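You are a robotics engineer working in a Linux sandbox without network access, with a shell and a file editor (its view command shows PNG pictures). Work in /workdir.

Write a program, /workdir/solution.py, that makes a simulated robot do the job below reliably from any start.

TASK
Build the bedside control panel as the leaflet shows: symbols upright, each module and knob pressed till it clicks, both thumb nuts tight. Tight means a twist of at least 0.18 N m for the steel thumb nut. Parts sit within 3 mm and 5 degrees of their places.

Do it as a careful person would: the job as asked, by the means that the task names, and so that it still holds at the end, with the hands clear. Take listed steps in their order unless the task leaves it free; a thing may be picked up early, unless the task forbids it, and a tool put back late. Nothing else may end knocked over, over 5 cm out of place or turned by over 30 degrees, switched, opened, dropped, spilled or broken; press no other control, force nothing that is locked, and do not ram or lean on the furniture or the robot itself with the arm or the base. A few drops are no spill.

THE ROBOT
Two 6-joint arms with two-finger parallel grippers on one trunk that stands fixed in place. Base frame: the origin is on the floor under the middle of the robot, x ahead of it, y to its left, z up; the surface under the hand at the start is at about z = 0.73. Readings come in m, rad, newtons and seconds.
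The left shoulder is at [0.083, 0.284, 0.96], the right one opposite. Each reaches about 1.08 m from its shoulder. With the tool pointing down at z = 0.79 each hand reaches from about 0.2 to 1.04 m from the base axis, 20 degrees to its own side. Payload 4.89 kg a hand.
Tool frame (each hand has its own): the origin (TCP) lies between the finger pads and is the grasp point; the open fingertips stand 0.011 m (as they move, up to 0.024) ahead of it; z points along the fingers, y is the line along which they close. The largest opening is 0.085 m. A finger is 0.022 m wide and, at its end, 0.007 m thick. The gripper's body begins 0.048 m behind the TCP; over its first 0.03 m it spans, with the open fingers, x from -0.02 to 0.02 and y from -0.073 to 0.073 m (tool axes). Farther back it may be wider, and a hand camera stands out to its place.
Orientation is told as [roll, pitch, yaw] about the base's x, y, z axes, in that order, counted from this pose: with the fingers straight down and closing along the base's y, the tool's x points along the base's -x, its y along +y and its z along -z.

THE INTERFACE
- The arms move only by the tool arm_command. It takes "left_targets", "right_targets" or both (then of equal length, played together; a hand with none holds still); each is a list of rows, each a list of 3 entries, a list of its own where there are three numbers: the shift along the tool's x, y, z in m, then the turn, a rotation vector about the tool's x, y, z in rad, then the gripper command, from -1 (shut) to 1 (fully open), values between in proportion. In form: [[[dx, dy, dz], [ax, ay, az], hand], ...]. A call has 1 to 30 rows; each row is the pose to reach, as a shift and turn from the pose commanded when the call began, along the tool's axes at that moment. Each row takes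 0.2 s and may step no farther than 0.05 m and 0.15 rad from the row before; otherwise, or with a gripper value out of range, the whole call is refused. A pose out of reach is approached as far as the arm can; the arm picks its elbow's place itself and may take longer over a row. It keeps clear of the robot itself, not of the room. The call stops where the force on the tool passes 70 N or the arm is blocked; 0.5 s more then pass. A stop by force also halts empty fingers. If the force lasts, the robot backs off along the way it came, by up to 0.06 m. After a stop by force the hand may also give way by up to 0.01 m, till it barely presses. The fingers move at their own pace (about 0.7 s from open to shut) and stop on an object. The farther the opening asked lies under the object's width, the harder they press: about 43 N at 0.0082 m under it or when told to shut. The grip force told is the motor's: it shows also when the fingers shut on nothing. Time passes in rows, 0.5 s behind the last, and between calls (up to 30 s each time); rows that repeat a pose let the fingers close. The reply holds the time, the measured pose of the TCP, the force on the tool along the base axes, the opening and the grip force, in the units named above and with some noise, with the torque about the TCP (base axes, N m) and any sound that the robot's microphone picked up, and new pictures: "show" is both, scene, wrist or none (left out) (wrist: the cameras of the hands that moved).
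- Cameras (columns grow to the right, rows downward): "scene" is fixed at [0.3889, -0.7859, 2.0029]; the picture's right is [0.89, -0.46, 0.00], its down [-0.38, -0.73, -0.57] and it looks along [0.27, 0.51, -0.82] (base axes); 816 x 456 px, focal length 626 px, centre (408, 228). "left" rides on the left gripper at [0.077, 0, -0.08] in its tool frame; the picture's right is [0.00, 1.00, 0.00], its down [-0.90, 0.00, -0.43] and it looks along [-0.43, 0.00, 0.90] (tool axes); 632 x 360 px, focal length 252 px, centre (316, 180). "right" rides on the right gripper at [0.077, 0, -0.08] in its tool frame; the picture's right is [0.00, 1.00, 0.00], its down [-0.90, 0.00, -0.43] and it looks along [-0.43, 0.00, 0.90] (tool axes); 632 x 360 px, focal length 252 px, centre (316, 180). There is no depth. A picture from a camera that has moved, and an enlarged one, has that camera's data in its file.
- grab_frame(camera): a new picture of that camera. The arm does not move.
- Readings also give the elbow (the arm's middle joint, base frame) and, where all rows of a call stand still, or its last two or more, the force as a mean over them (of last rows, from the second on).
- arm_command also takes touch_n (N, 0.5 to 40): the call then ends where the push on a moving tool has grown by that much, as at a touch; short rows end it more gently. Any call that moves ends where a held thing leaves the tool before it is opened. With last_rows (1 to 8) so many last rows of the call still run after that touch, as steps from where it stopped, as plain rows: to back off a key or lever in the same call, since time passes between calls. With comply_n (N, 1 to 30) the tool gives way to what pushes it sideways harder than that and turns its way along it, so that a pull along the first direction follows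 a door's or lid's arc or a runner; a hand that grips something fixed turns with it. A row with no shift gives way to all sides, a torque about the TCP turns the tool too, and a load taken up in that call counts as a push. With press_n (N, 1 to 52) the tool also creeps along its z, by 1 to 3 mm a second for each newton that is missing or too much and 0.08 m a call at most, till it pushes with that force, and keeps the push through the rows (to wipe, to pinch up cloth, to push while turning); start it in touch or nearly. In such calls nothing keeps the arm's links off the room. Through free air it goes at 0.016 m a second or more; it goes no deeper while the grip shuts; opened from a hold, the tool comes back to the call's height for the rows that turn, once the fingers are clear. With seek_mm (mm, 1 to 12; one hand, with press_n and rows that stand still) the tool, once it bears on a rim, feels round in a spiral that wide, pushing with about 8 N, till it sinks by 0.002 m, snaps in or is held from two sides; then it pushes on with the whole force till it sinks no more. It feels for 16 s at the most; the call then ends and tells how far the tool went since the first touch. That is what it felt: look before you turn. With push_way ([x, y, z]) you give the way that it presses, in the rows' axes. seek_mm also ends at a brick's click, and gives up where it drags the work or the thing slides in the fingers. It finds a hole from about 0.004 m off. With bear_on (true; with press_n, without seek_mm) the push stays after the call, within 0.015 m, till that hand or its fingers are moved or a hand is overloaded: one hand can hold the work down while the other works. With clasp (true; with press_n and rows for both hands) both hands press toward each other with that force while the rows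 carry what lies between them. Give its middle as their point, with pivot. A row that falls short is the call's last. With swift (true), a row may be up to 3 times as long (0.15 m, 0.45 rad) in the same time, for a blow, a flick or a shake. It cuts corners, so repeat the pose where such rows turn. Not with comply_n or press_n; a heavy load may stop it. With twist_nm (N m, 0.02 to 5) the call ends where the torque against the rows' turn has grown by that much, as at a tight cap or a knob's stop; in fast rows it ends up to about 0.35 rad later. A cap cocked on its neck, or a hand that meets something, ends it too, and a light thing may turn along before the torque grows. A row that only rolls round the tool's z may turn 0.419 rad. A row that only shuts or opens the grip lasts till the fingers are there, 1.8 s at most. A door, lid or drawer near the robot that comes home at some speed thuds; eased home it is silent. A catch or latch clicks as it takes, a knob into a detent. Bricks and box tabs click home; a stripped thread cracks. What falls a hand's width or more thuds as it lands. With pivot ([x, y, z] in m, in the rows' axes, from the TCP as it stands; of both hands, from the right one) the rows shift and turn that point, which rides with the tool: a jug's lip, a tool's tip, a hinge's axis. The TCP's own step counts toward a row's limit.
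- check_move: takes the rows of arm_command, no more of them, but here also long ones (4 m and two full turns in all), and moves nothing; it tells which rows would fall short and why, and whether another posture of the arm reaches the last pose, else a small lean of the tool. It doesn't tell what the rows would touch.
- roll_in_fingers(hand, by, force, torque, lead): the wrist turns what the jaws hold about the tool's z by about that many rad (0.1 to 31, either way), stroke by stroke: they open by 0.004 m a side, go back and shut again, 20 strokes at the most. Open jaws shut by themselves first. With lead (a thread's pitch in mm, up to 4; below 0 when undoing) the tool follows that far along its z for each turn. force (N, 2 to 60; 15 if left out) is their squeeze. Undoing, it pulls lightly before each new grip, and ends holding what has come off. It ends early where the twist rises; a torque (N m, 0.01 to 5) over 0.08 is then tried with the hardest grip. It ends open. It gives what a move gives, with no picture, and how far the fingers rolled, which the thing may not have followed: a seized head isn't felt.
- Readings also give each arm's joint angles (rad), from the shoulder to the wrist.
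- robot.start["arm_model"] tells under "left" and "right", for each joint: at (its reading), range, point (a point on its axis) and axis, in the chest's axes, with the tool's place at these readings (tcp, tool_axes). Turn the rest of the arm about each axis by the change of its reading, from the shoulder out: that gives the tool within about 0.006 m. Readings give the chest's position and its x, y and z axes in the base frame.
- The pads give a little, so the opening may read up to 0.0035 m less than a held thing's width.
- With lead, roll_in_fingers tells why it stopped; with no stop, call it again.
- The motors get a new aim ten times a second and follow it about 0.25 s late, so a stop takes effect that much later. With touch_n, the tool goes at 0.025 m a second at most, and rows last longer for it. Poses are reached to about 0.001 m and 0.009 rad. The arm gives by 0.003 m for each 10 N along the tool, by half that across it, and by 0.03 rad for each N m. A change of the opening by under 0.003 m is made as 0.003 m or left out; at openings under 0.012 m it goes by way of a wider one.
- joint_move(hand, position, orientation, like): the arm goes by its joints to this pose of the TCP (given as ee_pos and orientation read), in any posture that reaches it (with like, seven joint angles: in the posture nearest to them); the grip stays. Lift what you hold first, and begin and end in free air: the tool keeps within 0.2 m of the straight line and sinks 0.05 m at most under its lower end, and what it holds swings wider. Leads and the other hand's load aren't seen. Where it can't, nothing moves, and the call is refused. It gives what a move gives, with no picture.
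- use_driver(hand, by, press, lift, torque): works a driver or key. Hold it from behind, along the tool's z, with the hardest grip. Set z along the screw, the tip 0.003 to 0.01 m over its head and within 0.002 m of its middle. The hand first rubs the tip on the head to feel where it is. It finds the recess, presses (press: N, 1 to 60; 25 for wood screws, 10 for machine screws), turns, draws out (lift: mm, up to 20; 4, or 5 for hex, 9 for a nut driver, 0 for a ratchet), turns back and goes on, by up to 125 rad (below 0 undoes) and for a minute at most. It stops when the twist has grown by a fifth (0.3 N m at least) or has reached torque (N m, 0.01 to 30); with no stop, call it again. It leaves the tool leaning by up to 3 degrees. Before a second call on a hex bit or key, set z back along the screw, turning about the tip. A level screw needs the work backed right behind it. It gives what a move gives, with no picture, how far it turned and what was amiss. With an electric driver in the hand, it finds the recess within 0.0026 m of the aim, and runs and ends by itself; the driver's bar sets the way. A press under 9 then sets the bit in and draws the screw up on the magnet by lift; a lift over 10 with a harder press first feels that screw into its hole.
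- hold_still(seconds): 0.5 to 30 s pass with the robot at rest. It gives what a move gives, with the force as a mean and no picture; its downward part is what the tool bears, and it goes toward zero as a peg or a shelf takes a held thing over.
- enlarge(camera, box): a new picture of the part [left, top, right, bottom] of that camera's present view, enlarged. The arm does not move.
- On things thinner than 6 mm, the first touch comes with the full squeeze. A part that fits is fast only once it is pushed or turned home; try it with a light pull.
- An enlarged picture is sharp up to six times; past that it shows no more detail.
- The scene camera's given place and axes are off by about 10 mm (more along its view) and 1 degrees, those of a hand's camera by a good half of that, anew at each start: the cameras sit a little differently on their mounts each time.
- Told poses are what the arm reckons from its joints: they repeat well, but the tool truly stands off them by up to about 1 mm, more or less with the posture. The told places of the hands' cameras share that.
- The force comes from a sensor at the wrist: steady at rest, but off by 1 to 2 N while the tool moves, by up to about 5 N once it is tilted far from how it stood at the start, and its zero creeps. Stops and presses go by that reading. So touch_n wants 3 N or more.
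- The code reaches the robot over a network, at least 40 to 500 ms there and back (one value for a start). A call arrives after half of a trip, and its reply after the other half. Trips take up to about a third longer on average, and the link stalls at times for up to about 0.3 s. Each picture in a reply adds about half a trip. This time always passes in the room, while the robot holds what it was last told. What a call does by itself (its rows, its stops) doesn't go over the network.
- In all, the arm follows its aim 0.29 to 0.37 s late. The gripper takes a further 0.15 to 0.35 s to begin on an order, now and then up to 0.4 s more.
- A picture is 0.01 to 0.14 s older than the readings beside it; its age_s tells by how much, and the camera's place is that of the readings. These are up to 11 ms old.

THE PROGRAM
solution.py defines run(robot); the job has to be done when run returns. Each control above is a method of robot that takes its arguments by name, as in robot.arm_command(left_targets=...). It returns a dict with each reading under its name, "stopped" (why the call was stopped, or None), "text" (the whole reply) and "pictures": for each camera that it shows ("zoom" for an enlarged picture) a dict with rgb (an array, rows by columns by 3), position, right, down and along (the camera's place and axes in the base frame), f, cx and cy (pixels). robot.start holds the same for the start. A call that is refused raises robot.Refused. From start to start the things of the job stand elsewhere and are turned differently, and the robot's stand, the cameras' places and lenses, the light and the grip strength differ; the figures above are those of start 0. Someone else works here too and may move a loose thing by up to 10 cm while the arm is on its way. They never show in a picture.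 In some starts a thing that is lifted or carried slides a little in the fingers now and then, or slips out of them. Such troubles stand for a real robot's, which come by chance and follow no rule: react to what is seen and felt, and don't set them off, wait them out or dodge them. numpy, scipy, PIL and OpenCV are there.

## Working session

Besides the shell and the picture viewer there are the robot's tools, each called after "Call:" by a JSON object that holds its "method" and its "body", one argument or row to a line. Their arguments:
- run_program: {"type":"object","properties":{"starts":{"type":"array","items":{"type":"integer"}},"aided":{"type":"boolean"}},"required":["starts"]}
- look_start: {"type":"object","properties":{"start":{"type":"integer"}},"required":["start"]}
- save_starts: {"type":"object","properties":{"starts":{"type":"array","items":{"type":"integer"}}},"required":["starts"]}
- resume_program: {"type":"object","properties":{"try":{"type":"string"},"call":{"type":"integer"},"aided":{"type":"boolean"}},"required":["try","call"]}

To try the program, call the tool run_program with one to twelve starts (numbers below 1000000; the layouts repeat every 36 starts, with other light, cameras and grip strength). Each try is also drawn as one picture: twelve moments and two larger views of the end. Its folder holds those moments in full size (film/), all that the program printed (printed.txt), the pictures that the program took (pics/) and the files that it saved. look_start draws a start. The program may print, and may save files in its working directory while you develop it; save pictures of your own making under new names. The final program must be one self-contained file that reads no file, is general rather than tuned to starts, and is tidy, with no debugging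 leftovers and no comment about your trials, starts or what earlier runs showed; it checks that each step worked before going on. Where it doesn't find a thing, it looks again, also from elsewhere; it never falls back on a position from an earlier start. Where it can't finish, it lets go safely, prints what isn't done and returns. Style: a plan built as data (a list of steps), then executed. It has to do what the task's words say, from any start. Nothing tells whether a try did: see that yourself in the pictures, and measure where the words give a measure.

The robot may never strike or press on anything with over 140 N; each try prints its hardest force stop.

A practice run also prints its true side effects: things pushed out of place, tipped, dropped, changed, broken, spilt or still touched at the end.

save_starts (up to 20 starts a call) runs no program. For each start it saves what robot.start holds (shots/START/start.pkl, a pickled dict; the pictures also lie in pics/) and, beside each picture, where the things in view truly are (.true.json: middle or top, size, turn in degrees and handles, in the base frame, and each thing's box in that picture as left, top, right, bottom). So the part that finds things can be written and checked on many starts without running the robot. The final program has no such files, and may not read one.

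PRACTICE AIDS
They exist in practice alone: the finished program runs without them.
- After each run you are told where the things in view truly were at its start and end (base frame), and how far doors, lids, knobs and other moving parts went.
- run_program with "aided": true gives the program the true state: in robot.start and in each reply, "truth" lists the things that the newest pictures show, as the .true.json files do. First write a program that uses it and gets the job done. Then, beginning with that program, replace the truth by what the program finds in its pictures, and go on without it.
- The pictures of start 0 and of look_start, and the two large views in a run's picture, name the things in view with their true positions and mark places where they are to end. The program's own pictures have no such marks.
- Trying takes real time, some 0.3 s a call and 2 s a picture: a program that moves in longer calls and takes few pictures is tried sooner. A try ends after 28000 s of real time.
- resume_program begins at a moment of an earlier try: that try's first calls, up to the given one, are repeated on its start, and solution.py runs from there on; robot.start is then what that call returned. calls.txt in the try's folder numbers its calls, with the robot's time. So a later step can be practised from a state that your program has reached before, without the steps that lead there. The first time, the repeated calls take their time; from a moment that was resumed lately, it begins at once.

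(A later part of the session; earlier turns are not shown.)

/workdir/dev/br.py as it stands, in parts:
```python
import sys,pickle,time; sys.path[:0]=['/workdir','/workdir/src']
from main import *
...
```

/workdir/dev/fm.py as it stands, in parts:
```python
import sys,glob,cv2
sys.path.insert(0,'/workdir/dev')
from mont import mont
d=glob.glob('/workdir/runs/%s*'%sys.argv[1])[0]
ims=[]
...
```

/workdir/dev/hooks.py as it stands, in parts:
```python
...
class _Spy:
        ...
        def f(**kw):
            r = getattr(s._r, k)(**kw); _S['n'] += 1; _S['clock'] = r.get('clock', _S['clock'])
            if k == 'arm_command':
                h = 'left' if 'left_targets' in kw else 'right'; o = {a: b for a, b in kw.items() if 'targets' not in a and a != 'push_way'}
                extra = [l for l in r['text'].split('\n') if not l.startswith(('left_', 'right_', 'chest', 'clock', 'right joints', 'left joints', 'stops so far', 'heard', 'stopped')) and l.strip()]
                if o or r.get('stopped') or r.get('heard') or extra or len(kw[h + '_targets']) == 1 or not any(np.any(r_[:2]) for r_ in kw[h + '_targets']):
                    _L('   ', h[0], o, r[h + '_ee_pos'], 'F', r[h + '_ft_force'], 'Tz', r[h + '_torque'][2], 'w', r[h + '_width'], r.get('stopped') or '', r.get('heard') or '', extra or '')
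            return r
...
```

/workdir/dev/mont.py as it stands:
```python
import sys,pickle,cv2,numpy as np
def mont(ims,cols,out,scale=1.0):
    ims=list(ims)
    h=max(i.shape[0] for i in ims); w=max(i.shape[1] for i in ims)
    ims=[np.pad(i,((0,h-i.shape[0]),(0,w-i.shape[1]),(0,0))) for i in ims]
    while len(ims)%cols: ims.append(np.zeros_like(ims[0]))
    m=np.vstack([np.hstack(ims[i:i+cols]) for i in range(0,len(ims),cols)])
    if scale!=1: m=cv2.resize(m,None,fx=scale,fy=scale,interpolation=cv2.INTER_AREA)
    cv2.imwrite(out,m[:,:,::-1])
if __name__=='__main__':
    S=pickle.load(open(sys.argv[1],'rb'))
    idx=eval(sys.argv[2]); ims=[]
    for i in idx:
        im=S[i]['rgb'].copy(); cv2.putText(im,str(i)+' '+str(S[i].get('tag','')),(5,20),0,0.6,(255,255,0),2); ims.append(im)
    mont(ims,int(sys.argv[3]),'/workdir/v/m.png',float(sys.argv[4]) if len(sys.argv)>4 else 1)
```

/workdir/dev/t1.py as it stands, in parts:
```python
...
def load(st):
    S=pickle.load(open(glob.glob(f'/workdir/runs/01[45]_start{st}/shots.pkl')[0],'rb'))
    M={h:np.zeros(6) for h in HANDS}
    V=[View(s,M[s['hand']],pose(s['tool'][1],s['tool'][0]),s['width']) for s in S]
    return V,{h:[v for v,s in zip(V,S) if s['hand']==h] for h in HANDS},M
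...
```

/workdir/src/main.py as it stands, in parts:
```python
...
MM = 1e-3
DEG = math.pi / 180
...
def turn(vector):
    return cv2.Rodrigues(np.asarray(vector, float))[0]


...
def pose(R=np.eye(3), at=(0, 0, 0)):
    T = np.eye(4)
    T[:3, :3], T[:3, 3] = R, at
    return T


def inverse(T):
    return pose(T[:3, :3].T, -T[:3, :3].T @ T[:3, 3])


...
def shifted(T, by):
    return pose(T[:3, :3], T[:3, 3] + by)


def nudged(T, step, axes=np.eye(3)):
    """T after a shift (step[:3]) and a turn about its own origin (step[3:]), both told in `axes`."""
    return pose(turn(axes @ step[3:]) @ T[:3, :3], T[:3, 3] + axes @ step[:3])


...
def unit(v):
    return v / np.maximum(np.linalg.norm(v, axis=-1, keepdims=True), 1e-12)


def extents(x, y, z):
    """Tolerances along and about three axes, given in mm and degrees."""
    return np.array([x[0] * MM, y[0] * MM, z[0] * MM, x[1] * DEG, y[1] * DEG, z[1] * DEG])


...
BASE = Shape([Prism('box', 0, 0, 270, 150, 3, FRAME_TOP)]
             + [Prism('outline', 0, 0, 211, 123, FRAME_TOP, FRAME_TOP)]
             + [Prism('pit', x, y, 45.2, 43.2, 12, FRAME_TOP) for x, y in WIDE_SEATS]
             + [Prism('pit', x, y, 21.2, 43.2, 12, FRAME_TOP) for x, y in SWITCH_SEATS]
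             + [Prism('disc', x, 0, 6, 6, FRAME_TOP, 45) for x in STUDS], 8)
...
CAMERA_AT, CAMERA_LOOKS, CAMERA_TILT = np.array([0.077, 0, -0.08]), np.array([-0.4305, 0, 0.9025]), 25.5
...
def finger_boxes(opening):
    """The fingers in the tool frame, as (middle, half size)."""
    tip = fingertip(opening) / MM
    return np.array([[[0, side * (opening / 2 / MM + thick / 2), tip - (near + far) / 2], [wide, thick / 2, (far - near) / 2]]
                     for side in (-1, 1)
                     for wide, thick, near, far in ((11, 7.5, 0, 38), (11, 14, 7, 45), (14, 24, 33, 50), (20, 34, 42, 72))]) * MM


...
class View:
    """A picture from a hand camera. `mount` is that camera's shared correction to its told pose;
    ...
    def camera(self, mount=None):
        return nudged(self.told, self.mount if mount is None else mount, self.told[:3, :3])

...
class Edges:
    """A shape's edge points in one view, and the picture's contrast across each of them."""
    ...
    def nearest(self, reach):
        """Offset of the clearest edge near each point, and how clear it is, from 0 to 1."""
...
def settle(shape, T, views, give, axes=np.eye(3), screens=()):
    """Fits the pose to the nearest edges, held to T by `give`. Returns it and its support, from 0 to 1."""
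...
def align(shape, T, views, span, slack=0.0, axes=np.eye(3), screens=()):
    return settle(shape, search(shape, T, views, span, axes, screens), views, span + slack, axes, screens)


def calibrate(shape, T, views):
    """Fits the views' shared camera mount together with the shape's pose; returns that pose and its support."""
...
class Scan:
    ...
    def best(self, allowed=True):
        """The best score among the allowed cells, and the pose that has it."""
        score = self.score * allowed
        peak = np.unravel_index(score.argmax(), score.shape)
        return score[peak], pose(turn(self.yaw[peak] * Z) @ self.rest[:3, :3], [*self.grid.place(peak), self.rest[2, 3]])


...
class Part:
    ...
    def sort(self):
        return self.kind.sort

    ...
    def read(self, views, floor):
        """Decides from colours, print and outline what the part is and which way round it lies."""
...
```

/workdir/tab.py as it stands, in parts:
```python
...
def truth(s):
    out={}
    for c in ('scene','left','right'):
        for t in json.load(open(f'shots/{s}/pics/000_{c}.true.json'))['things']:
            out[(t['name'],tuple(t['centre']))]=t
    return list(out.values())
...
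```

Call:
{"method": "run_program", "body": {
  "starts": [1,5,22,32,35,26,2,16]
}}

```text
start 1: the program ran to its end; ended at 1588 s after 690 calls; force stops 0; side effects: none; picture: runs/021_start1/film.png
truly, at the start (base frame, m): bedside panel base middle [0.867, 0.001, 0.752], turned -98.0 degrees; face plate middle [0.936, -0.365, 0.743], turned -130.0 degrees; reading lamp switch middle [1.002, 0.038, 0.741], turned 48.0 degrees; ceiling light switch middle [0.795, 0.467, 0.741], turned -7.0 degrees; master switch middle [0.626, 0.044, 0.741], turned -35.0 degrees; night light switch middle [0.718, 0.334, 0.741], turned 71.0 degrees; privacy switch middle [0.882, 0.533, 0.741], turned -137.0 degrees; maid call switch middle [0.884, 0.226, 0.741], turned -65.0 degrees; ceiling light switch middle [0.952, 0.421, 0.741], turned -110.0 degrees; reading lamp switch middle [0.804, 0.344, 0.741], turned -7.0 degrees; thermostat module middle [0.767, 0.262, 0.748], turned -103.0 degrees; thermostat knob middle [0.733, -0.245, 0.738], turned -15.0 degrees; socket module middle [0.722, 0.459, 0.744], turned 123.0 degrees; charger module middle [0.87, 0.39, 0.744], turned 66.0 degrees; fan speed module middle [0.996, 0.237, 0.748], turned 143.0 degrees; fan speed knob middle [0.69, 0.128, 0.738], turned -167.0 degrees
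truly, at the end (base frame, m): bedside panel base middle [0.812, 0.002, 0.752], turned -98.0 degrees; face plate middle [0.812, 0.002, 0.769], turned -97.0 degrees; reading lamp switch middle [0.79, 0.095, 0.756], turned -98.0 degrees; ceiling light switch middle [0.786, 0.069, 0.756], turned -98.0 degrees; master switch middle [0.783, 0.044, 0.756], turned -97.0 degrees; night light switch middle [0.78, 0.019, 0.756], turned -97.0 degrees; privacy switch middle [0.776, -0.006, 0.756], turned -97.0 degrees; maid call switch middle [0.773, -0.032, 0.756], turned -98.0 degrees; ceiling light switch middle [0.77, -0.057, 0.756], turned -98.0 degrees; reading lamp switch middle [0.766, -0.082, 0.756], turned -98.0 degrees; thermostat module middle [0.856, 0.073, 0.76], turned -98.0 degrees; thermostat knob middle [0.856, 0.073, 0.778], turned 11.0 degrees; socket module middle [0.849, 0.023, 0.756], turned 82.0 degrees; charger module middle [0.842, -0.028, 0.756], turned -97.0 degrees; fan speed module middle [0.835, -0.079, 0.76], turned -98.0 degrees; fan speed knob middle [0.835, -0.079, 0.778], turned -166.0 degrees
Trying again: the right camera could not be calibrated on the base.
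The panel is built.

start 5: the program ran to its end; ended at 41 s after 25 calls; force stops 0; side effects: none; picture: runs/021_start5/film.png
truly, at the start (base frame, m): bedside panel base middle [0.87, -0.023, 0.752], turned -172.0 degrees; face plate middle [0.759, -0.43, 0.743], turned -36.0 degrees; reading lamp switch middle [0.68, -0.001, 0.741], turned 168.0 degrees; ceiling light switch middle [0.759, 0.104, 0.741], turned -101.0 degrees; master switch middle [0.749, 0.246, 0.741], turned -62.0 degrees; night light switch middle [0.893, 0.271, 0.741], turned -36.0 degrees; privacy switch middle [1.045, 0.348, 0.741], turned -177.0 degrees; maid call switch middle [0.829, 0.442, 0.741], turned 28.0 degrees; ceiling light switch middle [0.827, 0.3, 0.744], turned -80.0 degrees; reading lamp switch middle [0.935, 0.359, 0.741], turned -112.0 degrees; thermostat module middle [0.648, 0.27, 0.748], turned -40.0 degrees; thermostat knob middle [0.62, -0.235, 0.738], turned 57.0 degrees; socket module middle [0.984, 0.195, 0.744], turned 34.0 degrees; charger module middle [1.005, 0.424, 0.744], turned 111.0 degrees; fan speed module middle [0.863, 0.19, 0.748], turned -164.0 degrees; fan speed knob middle [0.824, -0.205, 0.738], turned 15.0 degrees
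truly, at the end (base frame, m): bedside panel base middle [0.87, -0.023, 0.752], turned -172.0 degrees; face plate middle [0.759, -0.43, 0.743], turned -36.0 degrees; reading lamp switch middle [0.68, -0.001, 0.741], turned 168.0 degrees; ceiling light switch middle [0.759, 0.104, 0.741], turned -101.0 degrees; master switch middle [0.749, 0.246, 0.741], turned -62.0 degrees; night light switch middle [0.893, 0.271, 0.741], turned -36.0 degrees; privacy switch middle [1.045, 0.348, 0.741], turned -177.0 degrees; maid call switch middle [0.829, 0.442, 0.741], turned 28.0 degrees; ceiling light switch middle [0.827, 0.3, 0.744], turned -80.0 degrees; reading lamp switch middle [0.935, 0.359, 0.741], turned -112.0 degrees; thermostat module middle [0.648, 0.27, 0.748], turned -40.0 degrees; thermostat knob middle [0.62, -0.235, 0.738], turned 57.0 degrees; socket module middle [0.984, 0.195, 0.744], turned 34.0 degrees; charger module middle [1.005, 0.424, 0.744], turned 111.0 degrees; fan speed module middle [0.863, 0.19, 0.748], turned -164.0 degrees; fan speed knob middle [0.824, -0.205, 0.738], turned 15.0 degrees
Trying again: no clear way for the left arm.
Trying again: no clear way for the left arm.
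Trying again: no clear way for the left arm.
Trying again: no clear way for the left arm.
Trying again: no clear way for the left arm.
Trying again: no clear way for the left arm.
Trying again: no clear way for the left arm.
Trying again: no clear way for the left arm.
Trying again: no clear way for the left arm.
Trying again: no clear way for the left arm.
Trying again: no clear way for the left arm.
Trying again: no clear way for the left arm.
Stopped: no clear way for the left arm.
Not done: look over, bring near, thermostat module, socket module, charger module, fan speed module, reading lamp switch, ceiling light switch, master switch, night light switch, privacy switch, maid call switch, ceiling light switch, reading lamp switch, face plate, steel thumb nut, steel thumb nut, thermostat knob, fan speed knob.

start 22: the program ran to its end; ended at 1416 s after 641 calls; force stops 1, the hardest at 70 N; side effects: none; picture: runs/021_start22/film.png
truly, at the start (base frame, m): bedside panel base middle [0.682, -0.068, 0.752], turned -90.0 degrees; face plate middle [0.734, -0.472, 0.743], turned -34.0 degrees; reading lamp switch middle [0.829, -0.046, 0.741], turned -3.0 degrees; ceiling light switch middle [0.467, 0.273, 0.741], turned 96.0 degrees; master switch middle [0.745, 0.229, 0.741], turned 147.0 degrees; night light switch middle [0.834, 0.269, 0.741], turned 73.0 degrees; privacy switch middle [0.543, -0.038, 0.741], turned -89.0 degrees; maid call switch middle [0.611, 0.106, 0.741], turned 81.0 degrees; ceiling light switch middle [0.534, 0.363, 0.741], turned -11.0 degrees; reading lamp switch middle [0.666, 0.159, 0.741], turned -73.0 degrees; thermostat module middle [0.726, 0.301, 0.748], turned 23.0 degrees; thermostat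 knob middle [0.659, -0.294, 0.738], turned 86.0 degrees; socket module middle [0.823, -0.189, 0.744], turned 44.0 degrees; charger module middle [0.57, 0.224, 0.744], turned 5.0 degrees; fan speed module middle [0.884, 0.152, 0.748], turned -88.0 degrees; fan speed knob middle [0.714, -0.259, 0.738], turned 130.0 degrees
truly, at the end (base frame, m): bedside panel base middle [0.68, -0.068, 0.752], turned -90.0 degrees; face plate middle [0.681, -0.069, 0.769], turned -90.0 degrees; reading lamp switch middle [0.647, -0.157, 0.756], turned -89.0 degrees; ceiling light switch middle [0.647, -0.132, 0.756], turned -90.0 degrees; master switch middle [0.646, -0.03, 0.756], turned -90.0 degrees; night light switch middle [0.646, -0.055, 0.756], turned -90.0 degrees; privacy switch middle [0.646, -0.081, 0.756], turned -89.0 degrees; maid call switch middle [0.647, -0.106, 0.756], turned -90.0 degrees; ceiling light switch middle [0.646, -0.004, 0.756], turned -90.0 degrees; reading lamp switch middle [0.646, 0.021, 0.757], turned -91.0 degrees; thermostat module middle [0.714, 0.009, 0.76], turned -90.0 degrees; thermostat knob middle [0.714, 0.009, 0.778], turned 152.0 degrees; socket module middle [0.714, -0.042, 0.756], turned 90.0 degrees; charger module middle [0.714, -0.093, 0.756], turned -90.0 degrees; fan speed module middle [0.715, -0.144, 0.76], turned -90.0 degrees; fan speed knob middle [0.715, -0.144, 0.778], turned 132.0 degrees
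Trying again: the thermostat module is no longer where it was.
Trying again: the face plate did not go down.
Trying again: the face plate is not to be made out in the fingers.
Trying again: the face plate is not to be made out in the fingers.
Trying again: the steel thumb nut is no longer where it was.
Trying again: the thermostat knob is not to be made out in the fingers.
The panel is built.

start 32: the program ran to its end; ended at 1342 s after 696 calls; force stops 0; side effects: none; picture: runs/021_start32/film.png
truly, at the start (base frame, m): bedside panel base middle [0.781, -0.121, 0.752], turned -4.0 degrees; face plate middle [0.617, -0.468, 0.743], turned -55.0 degrees; reading lamp switch middle [0.826, 0.022, 0.741], turned -20.0 degrees; ceiling light switch middle [0.804, 0.172, 0.741], turned -150.0 degrees; master switch middle [0.724, 0.132, 0.741], turned -43.0 degrees; night light switch middle [0.609, 0.057, 0.741], turned 48.0 degrees; privacy switch middle [0.837, 0.089, 0.741], turned -81.0 degrees; maid call switch middle [0.89, 0.245, 0.741], turned -46.0 degrees; ceiling light switch middle [0.564, 0.154, 0.741], turned 56.0 degrees; reading lamp switch middle [0.861, 0.364, 0.741], turned -122.0 degrees; thermostat module middle [0.786, 0.291, 0.748], turned 148.0 degrees; thermostat knob middle [0.823, -0.297, 0.738], turned 12.0 degrees; socket module middle [0.701, 0.208, 0.744], turned -154.0 degrees; charger module middle [0.538, 0.019, 0.744], turned -160.0 degrees; fan speed module middle [0.71, 0.023, 0.748], turned 115.0 degrees; fan speed knob middle [0.886, -0.344, 0.738], turned -85.0 degrees
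truly, at the end (base frame, m): bedside panel base middle [0.78, -0.122, 0.752], turned -4.0 degrees; face plate middle [0.779, -0.121, 0.769], turned -4.0 degrees; reading lamp switch middle [0.689, -0.149, 0.756], turned -5.0 degrees; ceiling light switch middle [0.841, -0.16, 0.756], turned -4.0 degrees; master switch middle [0.74, -0.153, 0.756], turned -4.0 degrees; night light switch middle [0.765, -0.154, 0.756], turned -4.0 degrees; privacy switch middle [0.79, -0.156, 0.756], turned -4.0 degrees; maid call switch middle [0.816, -0.158, 0.756], turned -4.0 degrees; ceiling light switch middle [0.714, -0.151, 0.756], turned -4.0 degrees; reading lamp switch middle [0.867, -0.162, 0.756], turned -4.0 degrees; thermostat module middle [0.706, -0.082, 0.76], turned -4.0 degrees; thermostat knob middle [0.706, -0.082, 0.778], turned -13.0 degrees; socket module middle [0.757, -0.086, 0.756], turned -4.0 degrees; charger module middle [0.808, -0.09, 0.756], turned -4.0 degrees; fan speed module middle [0.859, -0.093, 0.761], turned -5.0 degrees; fan speed knob middle [0.859, -0.093, 0.779], turned -119.0 degrees
Trying again: the left camera could not be calibrated on the base.
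Trying again: the left camera could not be calibrated on the base.
Trying again: the fingers missed the reading lamp switch.
Trying again: the face plate did not go down.
Trying again: the face plate did not go down.
Trying again: the face plate did not go down.
The panel is built.

start 35: the program ran to its end; ended at 1288 s after 714 calls; force stops 0; side effects: none; picture: runs/021_start35/film.png
truly, at the start (base frame, m): bedside panel base middle [0.768, -0.074, 0.752], turned 173.0 degrees; face plate middle [0.758, -0.439, 0.743], turned -180.0 degrees; reading lamp switch middle [0.632, 0.231, 0.741], turned 127.0 degrees; ceiling light switch middle [0.916, 0.393, 0.741], turned 90.0 degrees; master switch middle [0.938, 0.168, 0.741], turned -93.0 degrees; night light switch middle [0.558, 0.296, 0.741], turned 5.0 degrees; privacy switch middle [0.61, 0.071, 0.741], turned 25.0 degrees; maid call switch middle [0.778, 0.136, 0.741], turned 102.0 degrees; ceiling light switch middle [0.718, 0.062, 0.741], turned 120.0 degrees; reading lamp switch middle [0.866, 0.288, 0.741], turned -165.0 degrees; thermostat module middle [0.769, 0.26, 0.748], turned 91.0 degrees; thermostat knob middle [0.962, -0.174, 0.738], turned 81.0 degrees; socket module middle [1.052, 0.23, 0.744], turned -45.0 degrees; charger module middle [0.862, 0.062, 0.744], turned 159.0 degrees; fan speed module middle [0.957, -0.085, 0.748], turned -162.0 degrees; fan speed knob middle [0.778, -0.249, 0.738], turned -82.0 degrees
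truly, at the end (base frame, m): bedside panel base middle [0.768, -0.074, 0.752], turned 173.0 degrees; face plate middle [0.758, -0.439, 0.743], turned -180.0 degrees; reading lamp switch middle [0.861, -0.051, 0.756], turned 173.0 degrees; ceiling light switch middle [0.916, 0.393, 0.741], turned 90.0 degrees; master switch middle [0.528, -0.026, 0.744], turned 169.0 degrees; night light switch middle [0.558, 0.296, 0.741], turned 5.0 degrees; privacy switch middle [0.61, 0.071, 0.741], turned 25.0 degrees; maid call switch middle [0.778, 0.136, 0.741], turned 102.0 degrees; ceiling light switch middle [0.836, -0.048, 0.756], turned 173.0 degrees; reading lamp switch middle [0.866, 0.288, 0.741], turned -165.0 degrees; thermostat module middle [0.84, -0.117, 0.761], turned 173.0 degrees; thermostat knob middle [0.962, -0.174, 0.738], turned 81.0 degrees; socket module middle [0.79, -0.111, 0.756], turned -6.0 degrees; charger module middle [0.739, -0.104, 0.756], turned 173.0 degrees; fan speed module middle [0.688, -0.098, 0.761], turned 173.0 degrees; fan speed knob middle [0.778, -0.249, 0.738], turned -82.0 degrees
Trying again: the fan speed module is not to be seen.
Trying again: the fan speed module is not to be seen.
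Trying again: the fan speed module is not to be seen.
Trying again: the fan speed module is not to be seen.
Trying again: the fan speed module is not to be seen.
Trying again: the fan speed module is not to be seen.
Trying again: the fan speed module is not to be seen.
Trying again: the fan speed module is not to be seen.
Trying again: the fan speed module is no longer where it was.
Trying again: the fan speed module is not to be made out in the fingers.
Trying again: the ceiling light switch is not to be made out in the fingers.
Trying again: the master switch is not to be made out in the fingers.
Trying again: the master switch is not to be made out in the fingers.
Trying again: the master switch is not to be made out in the fingers.
Trying again: the master switch is not to be made out in the fingers.
Trying again: the master switch is not to be made out in the fingers.
Trying again: the master switch is not to be made out in the fingers.
Trying again: the master switch is not to be made out in the fingers.
Trying again: the master switch is not to be made out in the fingers.
Trying again: the master switch is not to be made out in the fingers.
Trying again: the master switch is not to be made out in the fingers.
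Trying again: the master switch is not to be made out in the fingers.
Trying again: the master switch is not to be made out in the fingers.
Stopped: the master switch is not to be made out in the fingers.
Not done: master switch, night light switch, privacy switch, maid call switch, ceiling light switch, reading lamp switch, face plate, steel thumb nut, steel thumb nut, thermostat knob, fan speed knob.

start 26: the program ran to its end; ended at 695 s after 444 calls; force stops 0; side effects: none; picture: runs/021_start26/film.png
truly, at the start (base frame, m): bedside panel base middle [0.723, -0.077, 0.752], turned 179.0 degrees; face plate middle [0.823, -0.387, 0.743], turned -172.0 degrees; reading lamp switch middle [0.858, 0.148, 0.741], turned -44.0 degrees; ceiling light switch middle [1.094, 0.294, 0.741], turned 137.0 degrees; master switch middle [0.619, 0.37, 0.741], turned -131.0 degrees; night light switch middle [0.635, 0.059, 0.741], turned -115.0 degrees; privacy switch middle [0.737, 0.066, 0.741], turned 114.0 degrees; maid call switch middle [0.951, -0.052, 0.741], turned -118.0 degrees; ceiling light switch middle [0.804, 0.264, 0.741], turned -33.0 degrees; reading lamp switch middle [0.59, 0.217, 0.741], turned 20.0 degrees; thermostat module middle [0.986, 0.469, 0.748], turned 52.0 degrees; thermostat knob middle [0.86, -0.234, 0.738], turned 3.0 degrees; socket module middle [0.949, 0.215, 0.744], turned 179.0 degrees; charger module middle [0.903, 0.402, 0.744], turned 2.0 degrees; fan speed module middle [0.925, -0.156, 0.748], turned -11.0 degrees; fan speed knob middle [0.95, 0.013, 0.738], turned 156.0 degrees
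truly, at the end (base frame, m): bedside panel base middle [0.723, -0.077, 0.752], turned 179.0 degrees; face plate middle [0.823, -0.387, 0.743], turned -172.0 degrees; reading lamp switch middle [0.858, 0.148, 0.741], turned -44.0 degrees; ceiling light switch middle [1.094, 0.294, 0.741], turned 137.0 degrees; master switch middle [0.619, 0.37, 0.741], turned -131.0 degrees; night light switch middle [0.635, 0.059, 0.741], turned -115.0 degrees; privacy switch middle [0.737, 0.066, 0.741], turned 114.0 degrees; maid call switch middle [0.951, -0.052, 0.741], turned -118.0 degrees; ceiling light switch middle [0.804, 0.264, 0.741], turned -33.0 degrees; reading lamp switch middle [0.59, 0.217, 0.741], turned 20.0 degrees; thermostat module middle [0.986, 0.469, 0.748], turned 52.0 degrees; thermostat knob middle [0.86, -0.234, 0.738], turned 3.0 degrees; socket module middle [0.949, 0.215, 0.744], turned 179.0 degrees; charger module middle [0.903, 0.402, 0.744], turned 2.0 degrees; fan speed module middle [0.925, -0.156, 0.748], turned -11.0 degrees; fan speed knob middle [0.95, 0.013, 0.738], turned 156.0 degrees
Trying again: the left camera could not be calibrated on the base.
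Trying again: the left camera could not be calibrated on the base.
Trying again: the left camera could not be calibrated on the base.
Trying again: the left camera could not be calibrated on the base.
Trying again: the left camera could not be calibrated on the base.
Trying again: the left camera could not be calibrated on the base.
Trying again: the left camera could not be calibrated on the base.
Trying again: the left camera could not be calibrated on the base.
Trying again: no clear way for the left arm.
Trying again: no clear way for the left arm.
Trying again: no clear way for the left arm.
Trying again: no clear way for the left arm.
Stopped: no clear way for the left arm.
Not done: look over, bring near, thermostat module, socket module, charger module, fan speed module, reading lamp switch, ceiling light switch, master switch, night light switch, privacy switch, maid call switch, ceiling light switch, reading lamp switch, face plate, steel thumb nut, steel thumb nut, thermostat knob, fan speed knob.

start 2: the program ran to its end; ended at 1141 s after 640 calls; force stops 0; side effects: none; picture: runs/021_start2/film.png
truly, at the start (base frame, m): bedside panel base middle [0.605, -0.001, 0.752], turned 8.0 degrees; face plate middle [0.871, -0.474, 0.743], turned 128.0 degrees; reading lamp switch middle [0.67, 0.309, 0.741], turned -83.0 degrees; ceiling light switch middle [0.858, 0.247, 0.741], turned 121.0 degrees; master switch middle [0.774, 0.22, 0.741], turned 178.0 degrees; night light switch middle [0.87, 0.331, 0.741], turned -42.0 degrees; privacy switch middle [0.643, 0.127, 0.741], turned 103.0 degrees; maid call switch middle [0.749, -0.169, 0.741], turned 132.0 degrees; ceiling light switch middle [0.804, 0.025, 0.741],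 turned -178.0 degrees; reading lamp switch middle [0.717, 0.251, 0.741], turned 81.0 degrees; thermostat module middle [0.885, 0.093, 0.748], turned -133.0 degrees; thermostat knob middle [0.641, -0.299, 0.738], turned 146.0 degrees; socket module middle [0.899, -0.038, 0.744], turned 69.0 degrees; charger module middle [0.561, 0.157, 0.744], turned -12.0 degrees; fan speed module middle [0.648, -0.175, 0.748], turned -103.0 degrees; fan speed knob middle [0.88, -0.108, 0.738], turned 79.0 degrees
truly, at the end (base frame, m): bedside panel base middle [0.604, -0.002, 0.752], turned 8.0 degrees; face plate middle [0.604, -0.001, 0.769], turned -172.0 degrees; reading lamp switch middle [0.697, -0.024, 0.756], turned 8.0 degrees; ceiling light switch middle [0.672, -0.027, 0.756], turned 8.0 degrees; master switch middle [0.571, -0.04, 0.756], turned 8.0 degrees; night light switch middle [0.596, -0.037, 0.756], turned 7.0 degrees; privacy switch middle [0.622, -0.034, 0.756], turned 8.0 degrees; maid call switch middle [0.647, -0.03, 0.756], turned 8.0 degrees; ceiling light switch middle [0.546, -0.044, 0.756], turned 8.0 degrees; reading lamp switch middle [0.52, -0.047, 0.756], turned 8.0 degrees; thermostat module middle [0.524, 0.022, 0.76], turned 7.0 degrees; thermostat knob middle [0.641, -0.299, 0.738], turned 146.0 degrees; socket module middle [0.575, 0.029, 0.756], turned 7.0 degrees; charger module middle [0.625, 0.035, 0.756], turned 8.0 degrees; fan speed module middle [0.676, 0.042, 0.76], turned 8.0 degrees; fan speed knob middle [0.88, -0.108, 0.738], turned 79.0 degrees
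Trying again: the ceiling light switch is no longer where it was.
Trying again: no clear way for the left arm.
Stopped: the thumb nut turns without getting tight.
Not done: steel thumb nut, steel thumb nut, thermostat knob, fan speed knob.

start 16: the program ran to its end; ended at 782 s after 461 calls; force stops 0; side effects: none; picture: runs/021_start16/film.png
truly, at the start (base frame, m): bedside panel base middle [0.64, -0.066, 0.752], turned 42.0 degrees; face plate middle [0.799, -0.425, 0.743], turned 166.0 degrees; reading lamp switch middle [0.844, -0.086, 0.741], turned -30.0 degrees; ceiling light switch middle [0.601, 0.145, 0.741], turned -75.0 degrees; master switch middle [0.91, 0.391, 0.741], turned 136.0 degrees; night light switch middle [0.883, 0.17, 0.741], turned -177.0 degrees; privacy switch middle [0.725, 0.165, 0.741], turned -173.0 degrees; maid call switch middle [0.785, 0.254, 0.741], turned 84.0 degrees; ceiling light switch middle [0.702, 0.276, 0.741], turned -53.0 degrees; reading lamp switch middle [0.838, 0.325, 0.741], turned -100.0 degrees; thermostat module middle [0.84, 0.077, 0.748], turned -27.0 degrees; thermostat knob middle [0.614, -0.257, 0.738], turned -102.0 degrees; socket module middle [1.067, 0.247, 0.744], turned -93.0 degrees; charger module middle [0.96, 0.304, 0.744], turned 97.0 degrees; fan speed module middle [0.961, -0.035, 0.748], turned -106.0 degrees; fan speed knob middle [0.971, -0.12, 0.738], turned 79.0 degrees
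truly, at the end (base frame, m): bedside panel base middle [0.64, -0.066, 0.752], turned 42.0 degrees; face plate middle [0.799, -0.425, 0.743], turned 166.0 degrees; reading lamp switch middle [0.844, -0.086, 0.741], turned -30.0 degrees; ceiling light switch middle [0.601, 0.145, 0.741], turned -75.0 degrees; master switch middle [0.91, 0.391, 0.741], turned 136.0 degrees; night light switch middle [0.883, 0.17, 0.741], turned -177.0 degrees; privacy switch middle [0.725, 0.165, 0.741], turned -173.0 degrees; maid call switch middle [0.785, 0.254, 0.741], turned 84.0 degrees; ceiling light switch middle [0.702, 0.276, 0.741], turned -53.0 degrees; reading lamp switch middle [0.838, 0.325, 0.741], turned -100.0 degrees; thermostat module middle [0.84, 0.077, 0.748], turned -27.0 degrees; thermostat knob middle [0.614, -0.257, 0.738], turned -102.0 degrees; socket module middle [1.067, 0.247, 0.744], turned -93.0 degrees; charger module middle [0.96, 0.304, 0.744], turned 97.0 degrees; fan speed module middle [0.961, -0.035, 0.748], turned -106.0 degrees; fan speed knob middle [0.971, -0.12, 0.738], turned 79.0 degrees
Trying again: the right camera could not be calibrated on the base.
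Trying again: the right camera could not be calibrated on the base.
Trying again: the base is not to be seen.
Trying again: the base is not to be seen.
Trying again: the base is not to be seen.
Trying again: the base is not to be seen.
Trying again: the base is not to be seen.
Trying again: the base is not to be seen.
Trying again: the base is not to be seen.
Trying again: the base is not to be seen.
Trying again: the base is not to be seen.
Trying again: the base is not to be seen.
Stopped: the base is not to be seen.
Not done: look over, bring near, thermostat module, socket module, charger module, fan speed module, reading lamp switch, ceiling light switch, master switch, night light switch, privacy switch, maid call switch, ceiling light switch, reading lamp switch, face plate, steel thumb nut, steel thumb nut, thermostat knob, fan speed knob.
```

```bash
cd /workdir; for s in 1 5 32 26 16; do echo == $s; grep "find_\|calibrate\|TROUBLE" runs/021_start$s/log.txt | head -9 | sed 's/  */ /g' | cut -c1-150; done
```

```text
== 1
[35 58] find_leaflet SHEET sup 0.77 d [6.1 2.6 1.9] w [-0.2 0.1 1. ] (1.1281 0.0333 0.8619)
[35 58] find_base BASE sup 0.50 d [-0.2 3.5 -1.4] w [-0. 0. 1.1] (0.8578 0.0035 0.7286)
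[35 58] find_base BASE sup 0.47 d [-1.8 -3.6 2.6] w [-0. 0. 1.4] (0.8562 -0.0036 0.7326)
[46 88] calibrate 5 (0.8680 0.0012 0.7290) 0.95 [-0.3 5.6 3.3 4.4 -2.1 -8.2] yaw -97.74
[58 120] calibrate 5 (0.8683 0.0025 0.7285) 0.48 [ 0.9 1.4 6.6 -4. 2.3 8.5] yaw -98.42
[58 120] TROUBLE the right camera could not be calibrated on the base None
[93 180] find_leaflet SHEET sup 0.70 d [8.4 3.2 0.7] w [-0.1 0. 0.7] (1.1344 0.0340 0.8607)
[93 180] find_base BASE sup 0.58 d [-0.7 -1.4 4.9] w [ 0. -0. 1.6] (0.8633 -0.0014 0.7349)
[93 180] find_base BASE sup 0.51 d [ 0.3 -2.2 2. ] w [-0. 0. 1.7] (0.8643 -0.0022 0.7320)
== 5
[23 37] TROUBLE no clear way for the left arm None
[23 37] TROUBLE no clear way for the left arm None
[23 37] TROUBLE no clear way for the left arm None
[23 37] TROUBLE no clear way for the left arm None
[23 37] TROUBLE no clear way for the left arm None
[23 37] TROUBLE no clear way for the left arm None
[23 37] TROUBLE no clear way for the left arm None
[23 37] TROUBLE no clear way for the left arm None
[23 37] TROUBLE no clear way for the left arm None
== 32
[35 42] find_leaflet SHEET sup 0.74 d [-5.9 -7.4 -1.3] w [ 0.2 -0. -3.5] (1.0242 -0.1403 0.8587)
[35 42] find_base BASE sup 0.84 d [ 3.8 0.5 -5.6] w [-0. -0. -1.5] (0.7868 -0.1225 0.7244)
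[35 42] find_base BASE sup 0.65 d [ 0.5 0.7 -3.7] w [ 0. -0. -1.6] (0.7835 -0.1223 0.7263)
[46 68] calibrate 5 (0.7823 -0.1204 0.7306) 0.59 [-7.1 6.3 0.2 9.2 2.8 3.1] yaw -4.09
[46 68] TROUBLE the left camera could not be calibrated on the base None
[80 111] find_leaflet SHEET sup 0.77 d [ 3.7 -0.8 -1.6] w [-0. 0. -1.] (1.0258 -0.1403 0.8584)
[80 111] find_base BASE sup 0.68 d [ 1.1 0.5 -4.4] w [ 0. 0. -1.7] (0.7841 -0.1225 0.7256)
[80 111] find_base BASE sup 0.66 d [ 1.5 0.5 -4.7] w [ 0. 0. -1.6] (0.7845 -0.1225 0.7253)
[91 138] calibrate 5 (0.7813 -0.1204 0.7265) 0.56 [-8.8 2.8 3. 6.9 20.4 8.6] yaw -3.82
== 26
[35 42] find_leaflet SHEET sup 0.79 d [ 6.2 -14.6 -2.2] w [ 0.1 0. -2. ] (1.1322 -0.0180 0.8578)
[35 42] find_base BASE sup 0.93 d [0.6 0.2 1.5] w [-0. 0. -0.9] (0.7146 -0.0808 0.7315)
[35 42] find_base BASE sup 0.87 d [0.8 0.3 1.4] w [-0. 0. -0.9] (0.7148 -0.0807 0.7314)
[47 73] calibrate 5 (0.7210 -0.0755 0.7260) 0.55 [ 0. 5.3 1.7 11.6 -0.2 -3.1] yaw 179.46
[47 73] TROUBLE the left camera could not be calibrated on the base None
[81 115] find_leaflet SHEET sup 0.70 d [ 4.3 -17.1 1.1] w [ 0.1 0. -3.1] (1.1263 -0.0205 0.8611)
[81 115] find_base BASE sup 0.93 d [-2.3 0.1 1.2] w [-0. 0. -0.8] (0.7147 -0.0809 0.7312)
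[81 115] find_base BASE sup 0.85 d [-2.1 0.2 1.1] w [-0. 0. -0.8] (0.7149 -0.0808 0.7311)
[93 146] calibrate 5 (0.7216 -0.0765 0.7212) 0.45 [-1. 0.3 10.5 2.4 -5.2 7.3] yaw 178.75
== 16
[35 51] find_leaflet SHEET sup 0.68 d [ -2.4 -14.2 0.6] w [-0.1 -0. -3.9] (1.0836 -0.0497 0.8606)
[35 51] find_base BASE sup 0.43 d [-5.9 0.7 -3. ] w [-0. 0. 2.1] (0.6391 -0.0683 0.7270)
[35 51] find_base BASE sup 0.40 d [-3.7 2.6 -2.8] w [0. 0. 2.1] (0.6413 -0.0664 0.7272)
[46 79] calibrate 5 (0.6398 -0.0663 0.7289) 0.95 [-4. -3.4 3.2 -6. 9.3 -1. ] yaw 41.62
[59 113] calibrate 5 (0.6352 -0.0692 0.7203) 0.36 [ -6.1 -12.6 -1.7 -31.1 20.6 -24.6] yaw 42.76
[59 113] TROUBLE the right camera could not be calibrated on the base None
[94 166] find_leaflet SHEET sup 0.67 d [ 1. -5.5 1. ] w [-0.1 -0. -0.1] (1.0790 -0.0588 0.8610)
[94 166] find_base BASE sup 0.44 d [ 1.7 4.9 -1. ] w [ 0. -0. 1.3] (0.6407 -0.0641 0.7290)
[94 166] find_base BASE sup 0.42 d [ 0.9 4.3 -1.6] w [ 0. -0. 0.8] (0.6399 -0.0647 0.7284)
```

```bash
cd /workdir; ls runs/021_start26/pics | head -50 | grep png | tr '\n' ' '; cat runs/021_start26/pics/002_left.json 2>/dev/null | head -c 600; cat > dev/load.py <<'E'
import sys,glob,json,os,re; sys.path[:0]=['/workdir','/workdir/src','/workdir/dev']
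from main import *
from mont import mont
def rdir(run): return glob.glob('/workdir/runs/%s'%run)[0]
def pics(run):
    return sorted(glob.glob(rdir(run)+'/pics/*.png'),key=lambda f:int(os.path.basename(f).split('_')[0]))
CAM=pose(np.column_stack([Y,np.cross(CAMERA_LOOKS,Y),CAMERA_LOOKS]),CAMERA_AT)
def view(f,mount,width=0.085):
    j=json.load(open(f[:-4]+'.json'))
    return j
def draw(v,shape,T,screens=(),tag=''):
    im=v.pixels.clip(0,255).astype(np.uint8); e=Edges(v,shape,T,screens)
    if len(e.points):
        o,c=e.nearest(2)
        for u,oo,cc in zip(e.at,o,c):
            cv2.circle(im,tuple(int(x) for x in u*16),14,(0,255,0) if abs(oo)<1.2 and cc>.5 else (255,0,255),-1,cv2.LINE_AA,4)
    cv2.putText(im,tag,(4,14),0,.5,(255,255,0),1); return im
E
f=$(ls runs/021_start26/pics/*.json | sed -n 5p); echo $f; cat $f | tr -d ' \n' | head -c 700; f=$(ls runs/021_start35/pics/*zoom.json | sed -n 5p); echo; cat $f | tr -d ' \n' | head -c 700
```

```text
000_left.png 000_right.png 000_scene.png 003_left.png 006_left.png 009_right.png 012_right.png 014_right.png 017_right.png 019_right.png 021_right.png 024_right.png 026_right.png 030_left.png 032_left.png 035_left.png 037_left.png 039_left.png 042_left.png 045_left.png 047_left.png 051_left.png 054_left.png 058_left.png 061_left.png runs/021_start26/pics/006_left.json
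{"position":[0.4233,0.0993,1.1036],"right":[0.0007,1.0,0.0032],"down":[1.0,-0.0007,0.0026],"along":[0.0026,0.0032,-1.0],"f":251.9,"cx":316.0,"cy":180.0,"age_s":0.032}
{"position":[0.7643,-0.1094,0.8985],"right":[0.105,0.9944,-0.002],"down":[0.9058,-0.0948,0.413],"along":[0.4106,-0.0452,-0.9107],"f":503.9,"cx":318.2,"cy":156.6,"age_s":0.039}
```

```bash
cd /workdir; python3 - <<'E'
s=open('dev/load.py').read()
s=s.replace('''    j=json.load(open(f[:-4]+'.json'))
    return j
''','''    j=json.load(open(f[:-4]+'.json')); j['rgb']=cv2.imread(f)[...,::-1]
    v=View(j,mount,[]); v.tool=v.told@inverse(CAM); v.name=os.path.basename(f)
    v.screens=[(v.tool,finger_boxes(width)+[[0],[1.5*MM]])]
    return v
def survey_sets(run):
    """groups of consecutive hand pictures"""
    fs=[f for f in pics(run) if '000_' not in f]
    out=[]
    for f in fs:
        side=f.split('_')[-1][:-4]
        if out and out[-1][0]==side: out[-1][1].append(f)
        else: out.append([side,[f]])
    return out
def true_base(run):
    from tab import truth
    b=[x for x in truth(int(run.split('start')[1])%36) if 'base' in x['name']][0]
    return pose(turn(b['yaw']*DEG*Z),(*b['centre'][:2],0.729))
''')
open('dev/load.py','w').write(s)
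E
cat > dev/t6.py <<'E'
from load import *
ims=[]
for run,side in (('021_start26','left'),('021_start32','left'),('021_start16','right')):
    g=survey_sets(run); print([(s,len(f)) for s,f in g][:6])
    fs=g[2][1][-5:] if side=='left' else g[3][1][:5]
    m=np.zeros(6); vs=[view(f,m) for f in fs]
    T,s=calibrate(BASE,true_base(run),vs); print(s,m*1000)
    ims+=[draw(v,BASE,T,tag=v.name) for v in vs[:4]]
mont(ims,4,'v/m.png',0.75)
E
python3 dev/t6.py
```

```text
[('left', 2), ('right', 8), ('left', 13), ('right', 8), ('left', 13), ('right', 8)]
0.6980400802902441 [ -0.28688232  -6.0459498    1.02486126 -20.66434414   0.32440503
  -4.60609514]
[('left', 2), ('right', 8), ('left', 13), ('right', 8), ('left', 13), ('right', 8)]
0.9386445895355918 [-5.33900528  2.95012793  4.08415486 -1.35629853 -1.35610117  9.88994886]
[('left', 2), ('right', 8), ('left', 11), ('right', 5), ('left', 2), ('right', 8)]
0.3216781768419127 [ -1.03139357  -3.37967834   1.3878955   34.21389341  -0.57714969
 -17.22253253]
```

View /workdir/v/m.png

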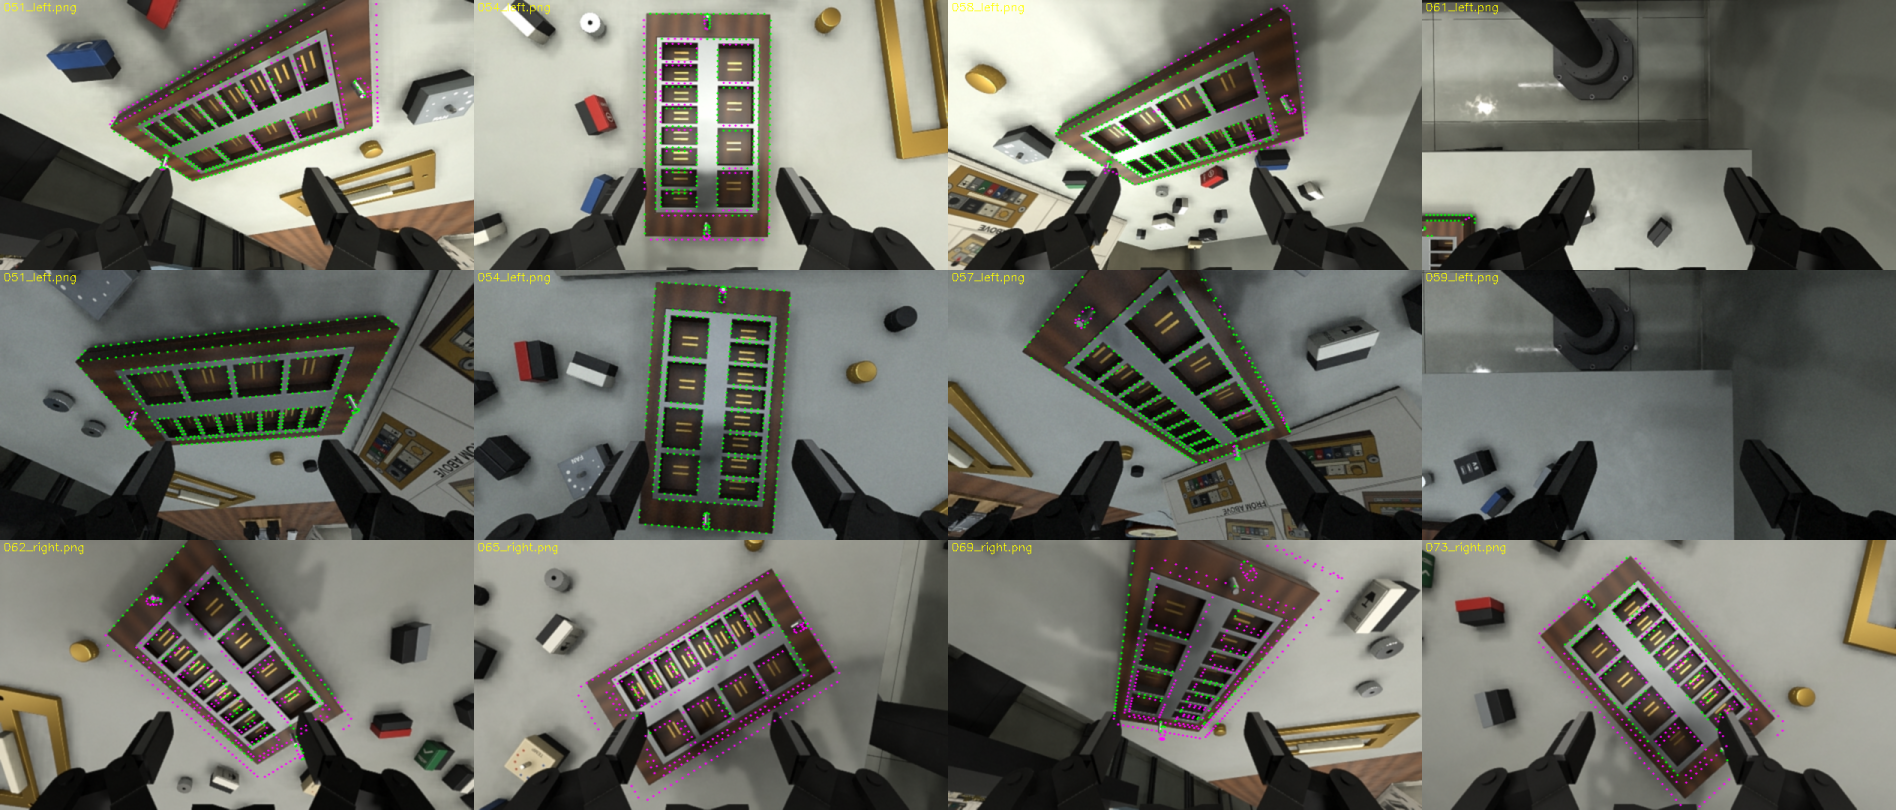

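```bash
cd /workdir; cat >> dev/load.py <<'E'
def calib_sets(run):
    B=true_base(run); out=[]
    for side,fs in survey_sets(run):
        if side=='zoom': break
        keep=[]
        for f in fs:
            j=json.load(open(f[:-4]+'.json')); r=B[:3,3]+[0,0,.026]-j['position']; a=np.array(j['along'])
            if np.linalg.norm(r-a*(r@a))<0.03 and np.linalg.norm(r)<0.33: keep.append(f)
        if len(keep)>=4: out.append(keep[-5:])
    return out
E
cat > dev/t7.py <<'E'
from load import *
import time
def ms(shape,T,v):
    ray=unit(T[:3,3]-v.camera()[:3,3])
    return max((align(shape,shifted(T,ray*d*MM),[v],extents((20,0),(20,0),(0,4)),extents((0,1),(0,1),(5,0))) for d in range(-16,17,4)),key=lambda f:f[1])
def gather(shape,T,v,reach=36):
    g=v.pixels; dx,dy=cv2.Sobel(g,-1,1,0,scale=1/8),cv2.Sobel(g,-1,0,1,scale=1/8)
    xx,yy,xy=((a*b).mean(2) for a,b in ((dx,dx),(dy,dy),(dx,dy)))
    field=cv2.GaussianBlur(np.dstack([xx-yy,2*xy])/(xx+yy+Edges.FAINT**2)[...,None],(0,0),1)
    field=np.pad(field,((reach,reach),(reach,reach),(0,0)))
    win=np.lib.stride_tricks.sliding_window_view(field,(2*reach+1,)*2,(0,1))
    cam=v.camera(); ray=unit(T[:3,3]-cam[:3,3]); best=(-1,None)
    for d,yaw in itertools.product(range(-16,17,4),np.arange(-3,3.1,1)):
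        G=nudged(T,np.r_[ray*d*MM,yaw*DEG*Z]); e=Edges(v,shape,G)
        c,r=np.rint(e.at).astype(int).T; nx,ny=e.normals.T
        w=np.column_stack([nx*nx-ny*ny,2*nx*ny]).astype(np.float32)
        sc=np.tensordot(w,win[r,c],2)/len(w)
        i=np.unravel_index(sc.argmax(),sc.shape)
        if sc[i]>best[0]: best=sc[i],shifted(G,cam[:3,:2]@(np.array(i[::-1])-reach)*((G[:3,3]-cam[:3,3])@cam[:3,2]-0.02)/v.focal)
    G=best[1]
    for _ in range(2): G,s=settle(shape,G,[v],extents((4,1),(4,1),(4,1)))
    return G,s
rng=np.random.default_rng(0)
res={ms:[],gather:[]}; tt={ms:0,gather:0}
for run in ['021_start%d'%n for n in (1,22,32,35,26,2,16)]:
    for fs in calib_sets(run)[:2]:
        for f in fs:
            m=rng.normal(size=6)*[.002,.002,.002,.004,.004,.004]; v=view(f,m)
            T=nudged(true_base(run),rng.normal(size=6)*[.004,.004,.002,0,0,.015])
            for fn in res:
                t=time.time(); res[fn].append(fn(BASE,T,v)[1]); tt[fn]+=time.time()-t
for fn in res: print(fn.__name__,len(res[fn]),tt[fn]/len(res[fn]),np.sort(res[fn]).round(2)[:24])
E
python3 dev/t7.py
```

```text
ms 70 0.1670098202569144 [0.46 0.52 0.53 0.58 0.83 0.87 0.87 0.88 0.89 0.89 0.9  0.91 0.91 0.91
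 0.92 0.92 0.92 0.92 0.92 0.93 0.93 0.93 0.94 0.94]
gather 70 0.3108134235654558 [0.45 0.56 0.57 0.63 0.77 0.8  0.83 0.86 0.87 0.89 0.89 0.89 0.9  0.9
 0.91 0.91 0.91 0.92 0.92 0.92 0.93 0.93 0.93 0.93]
```

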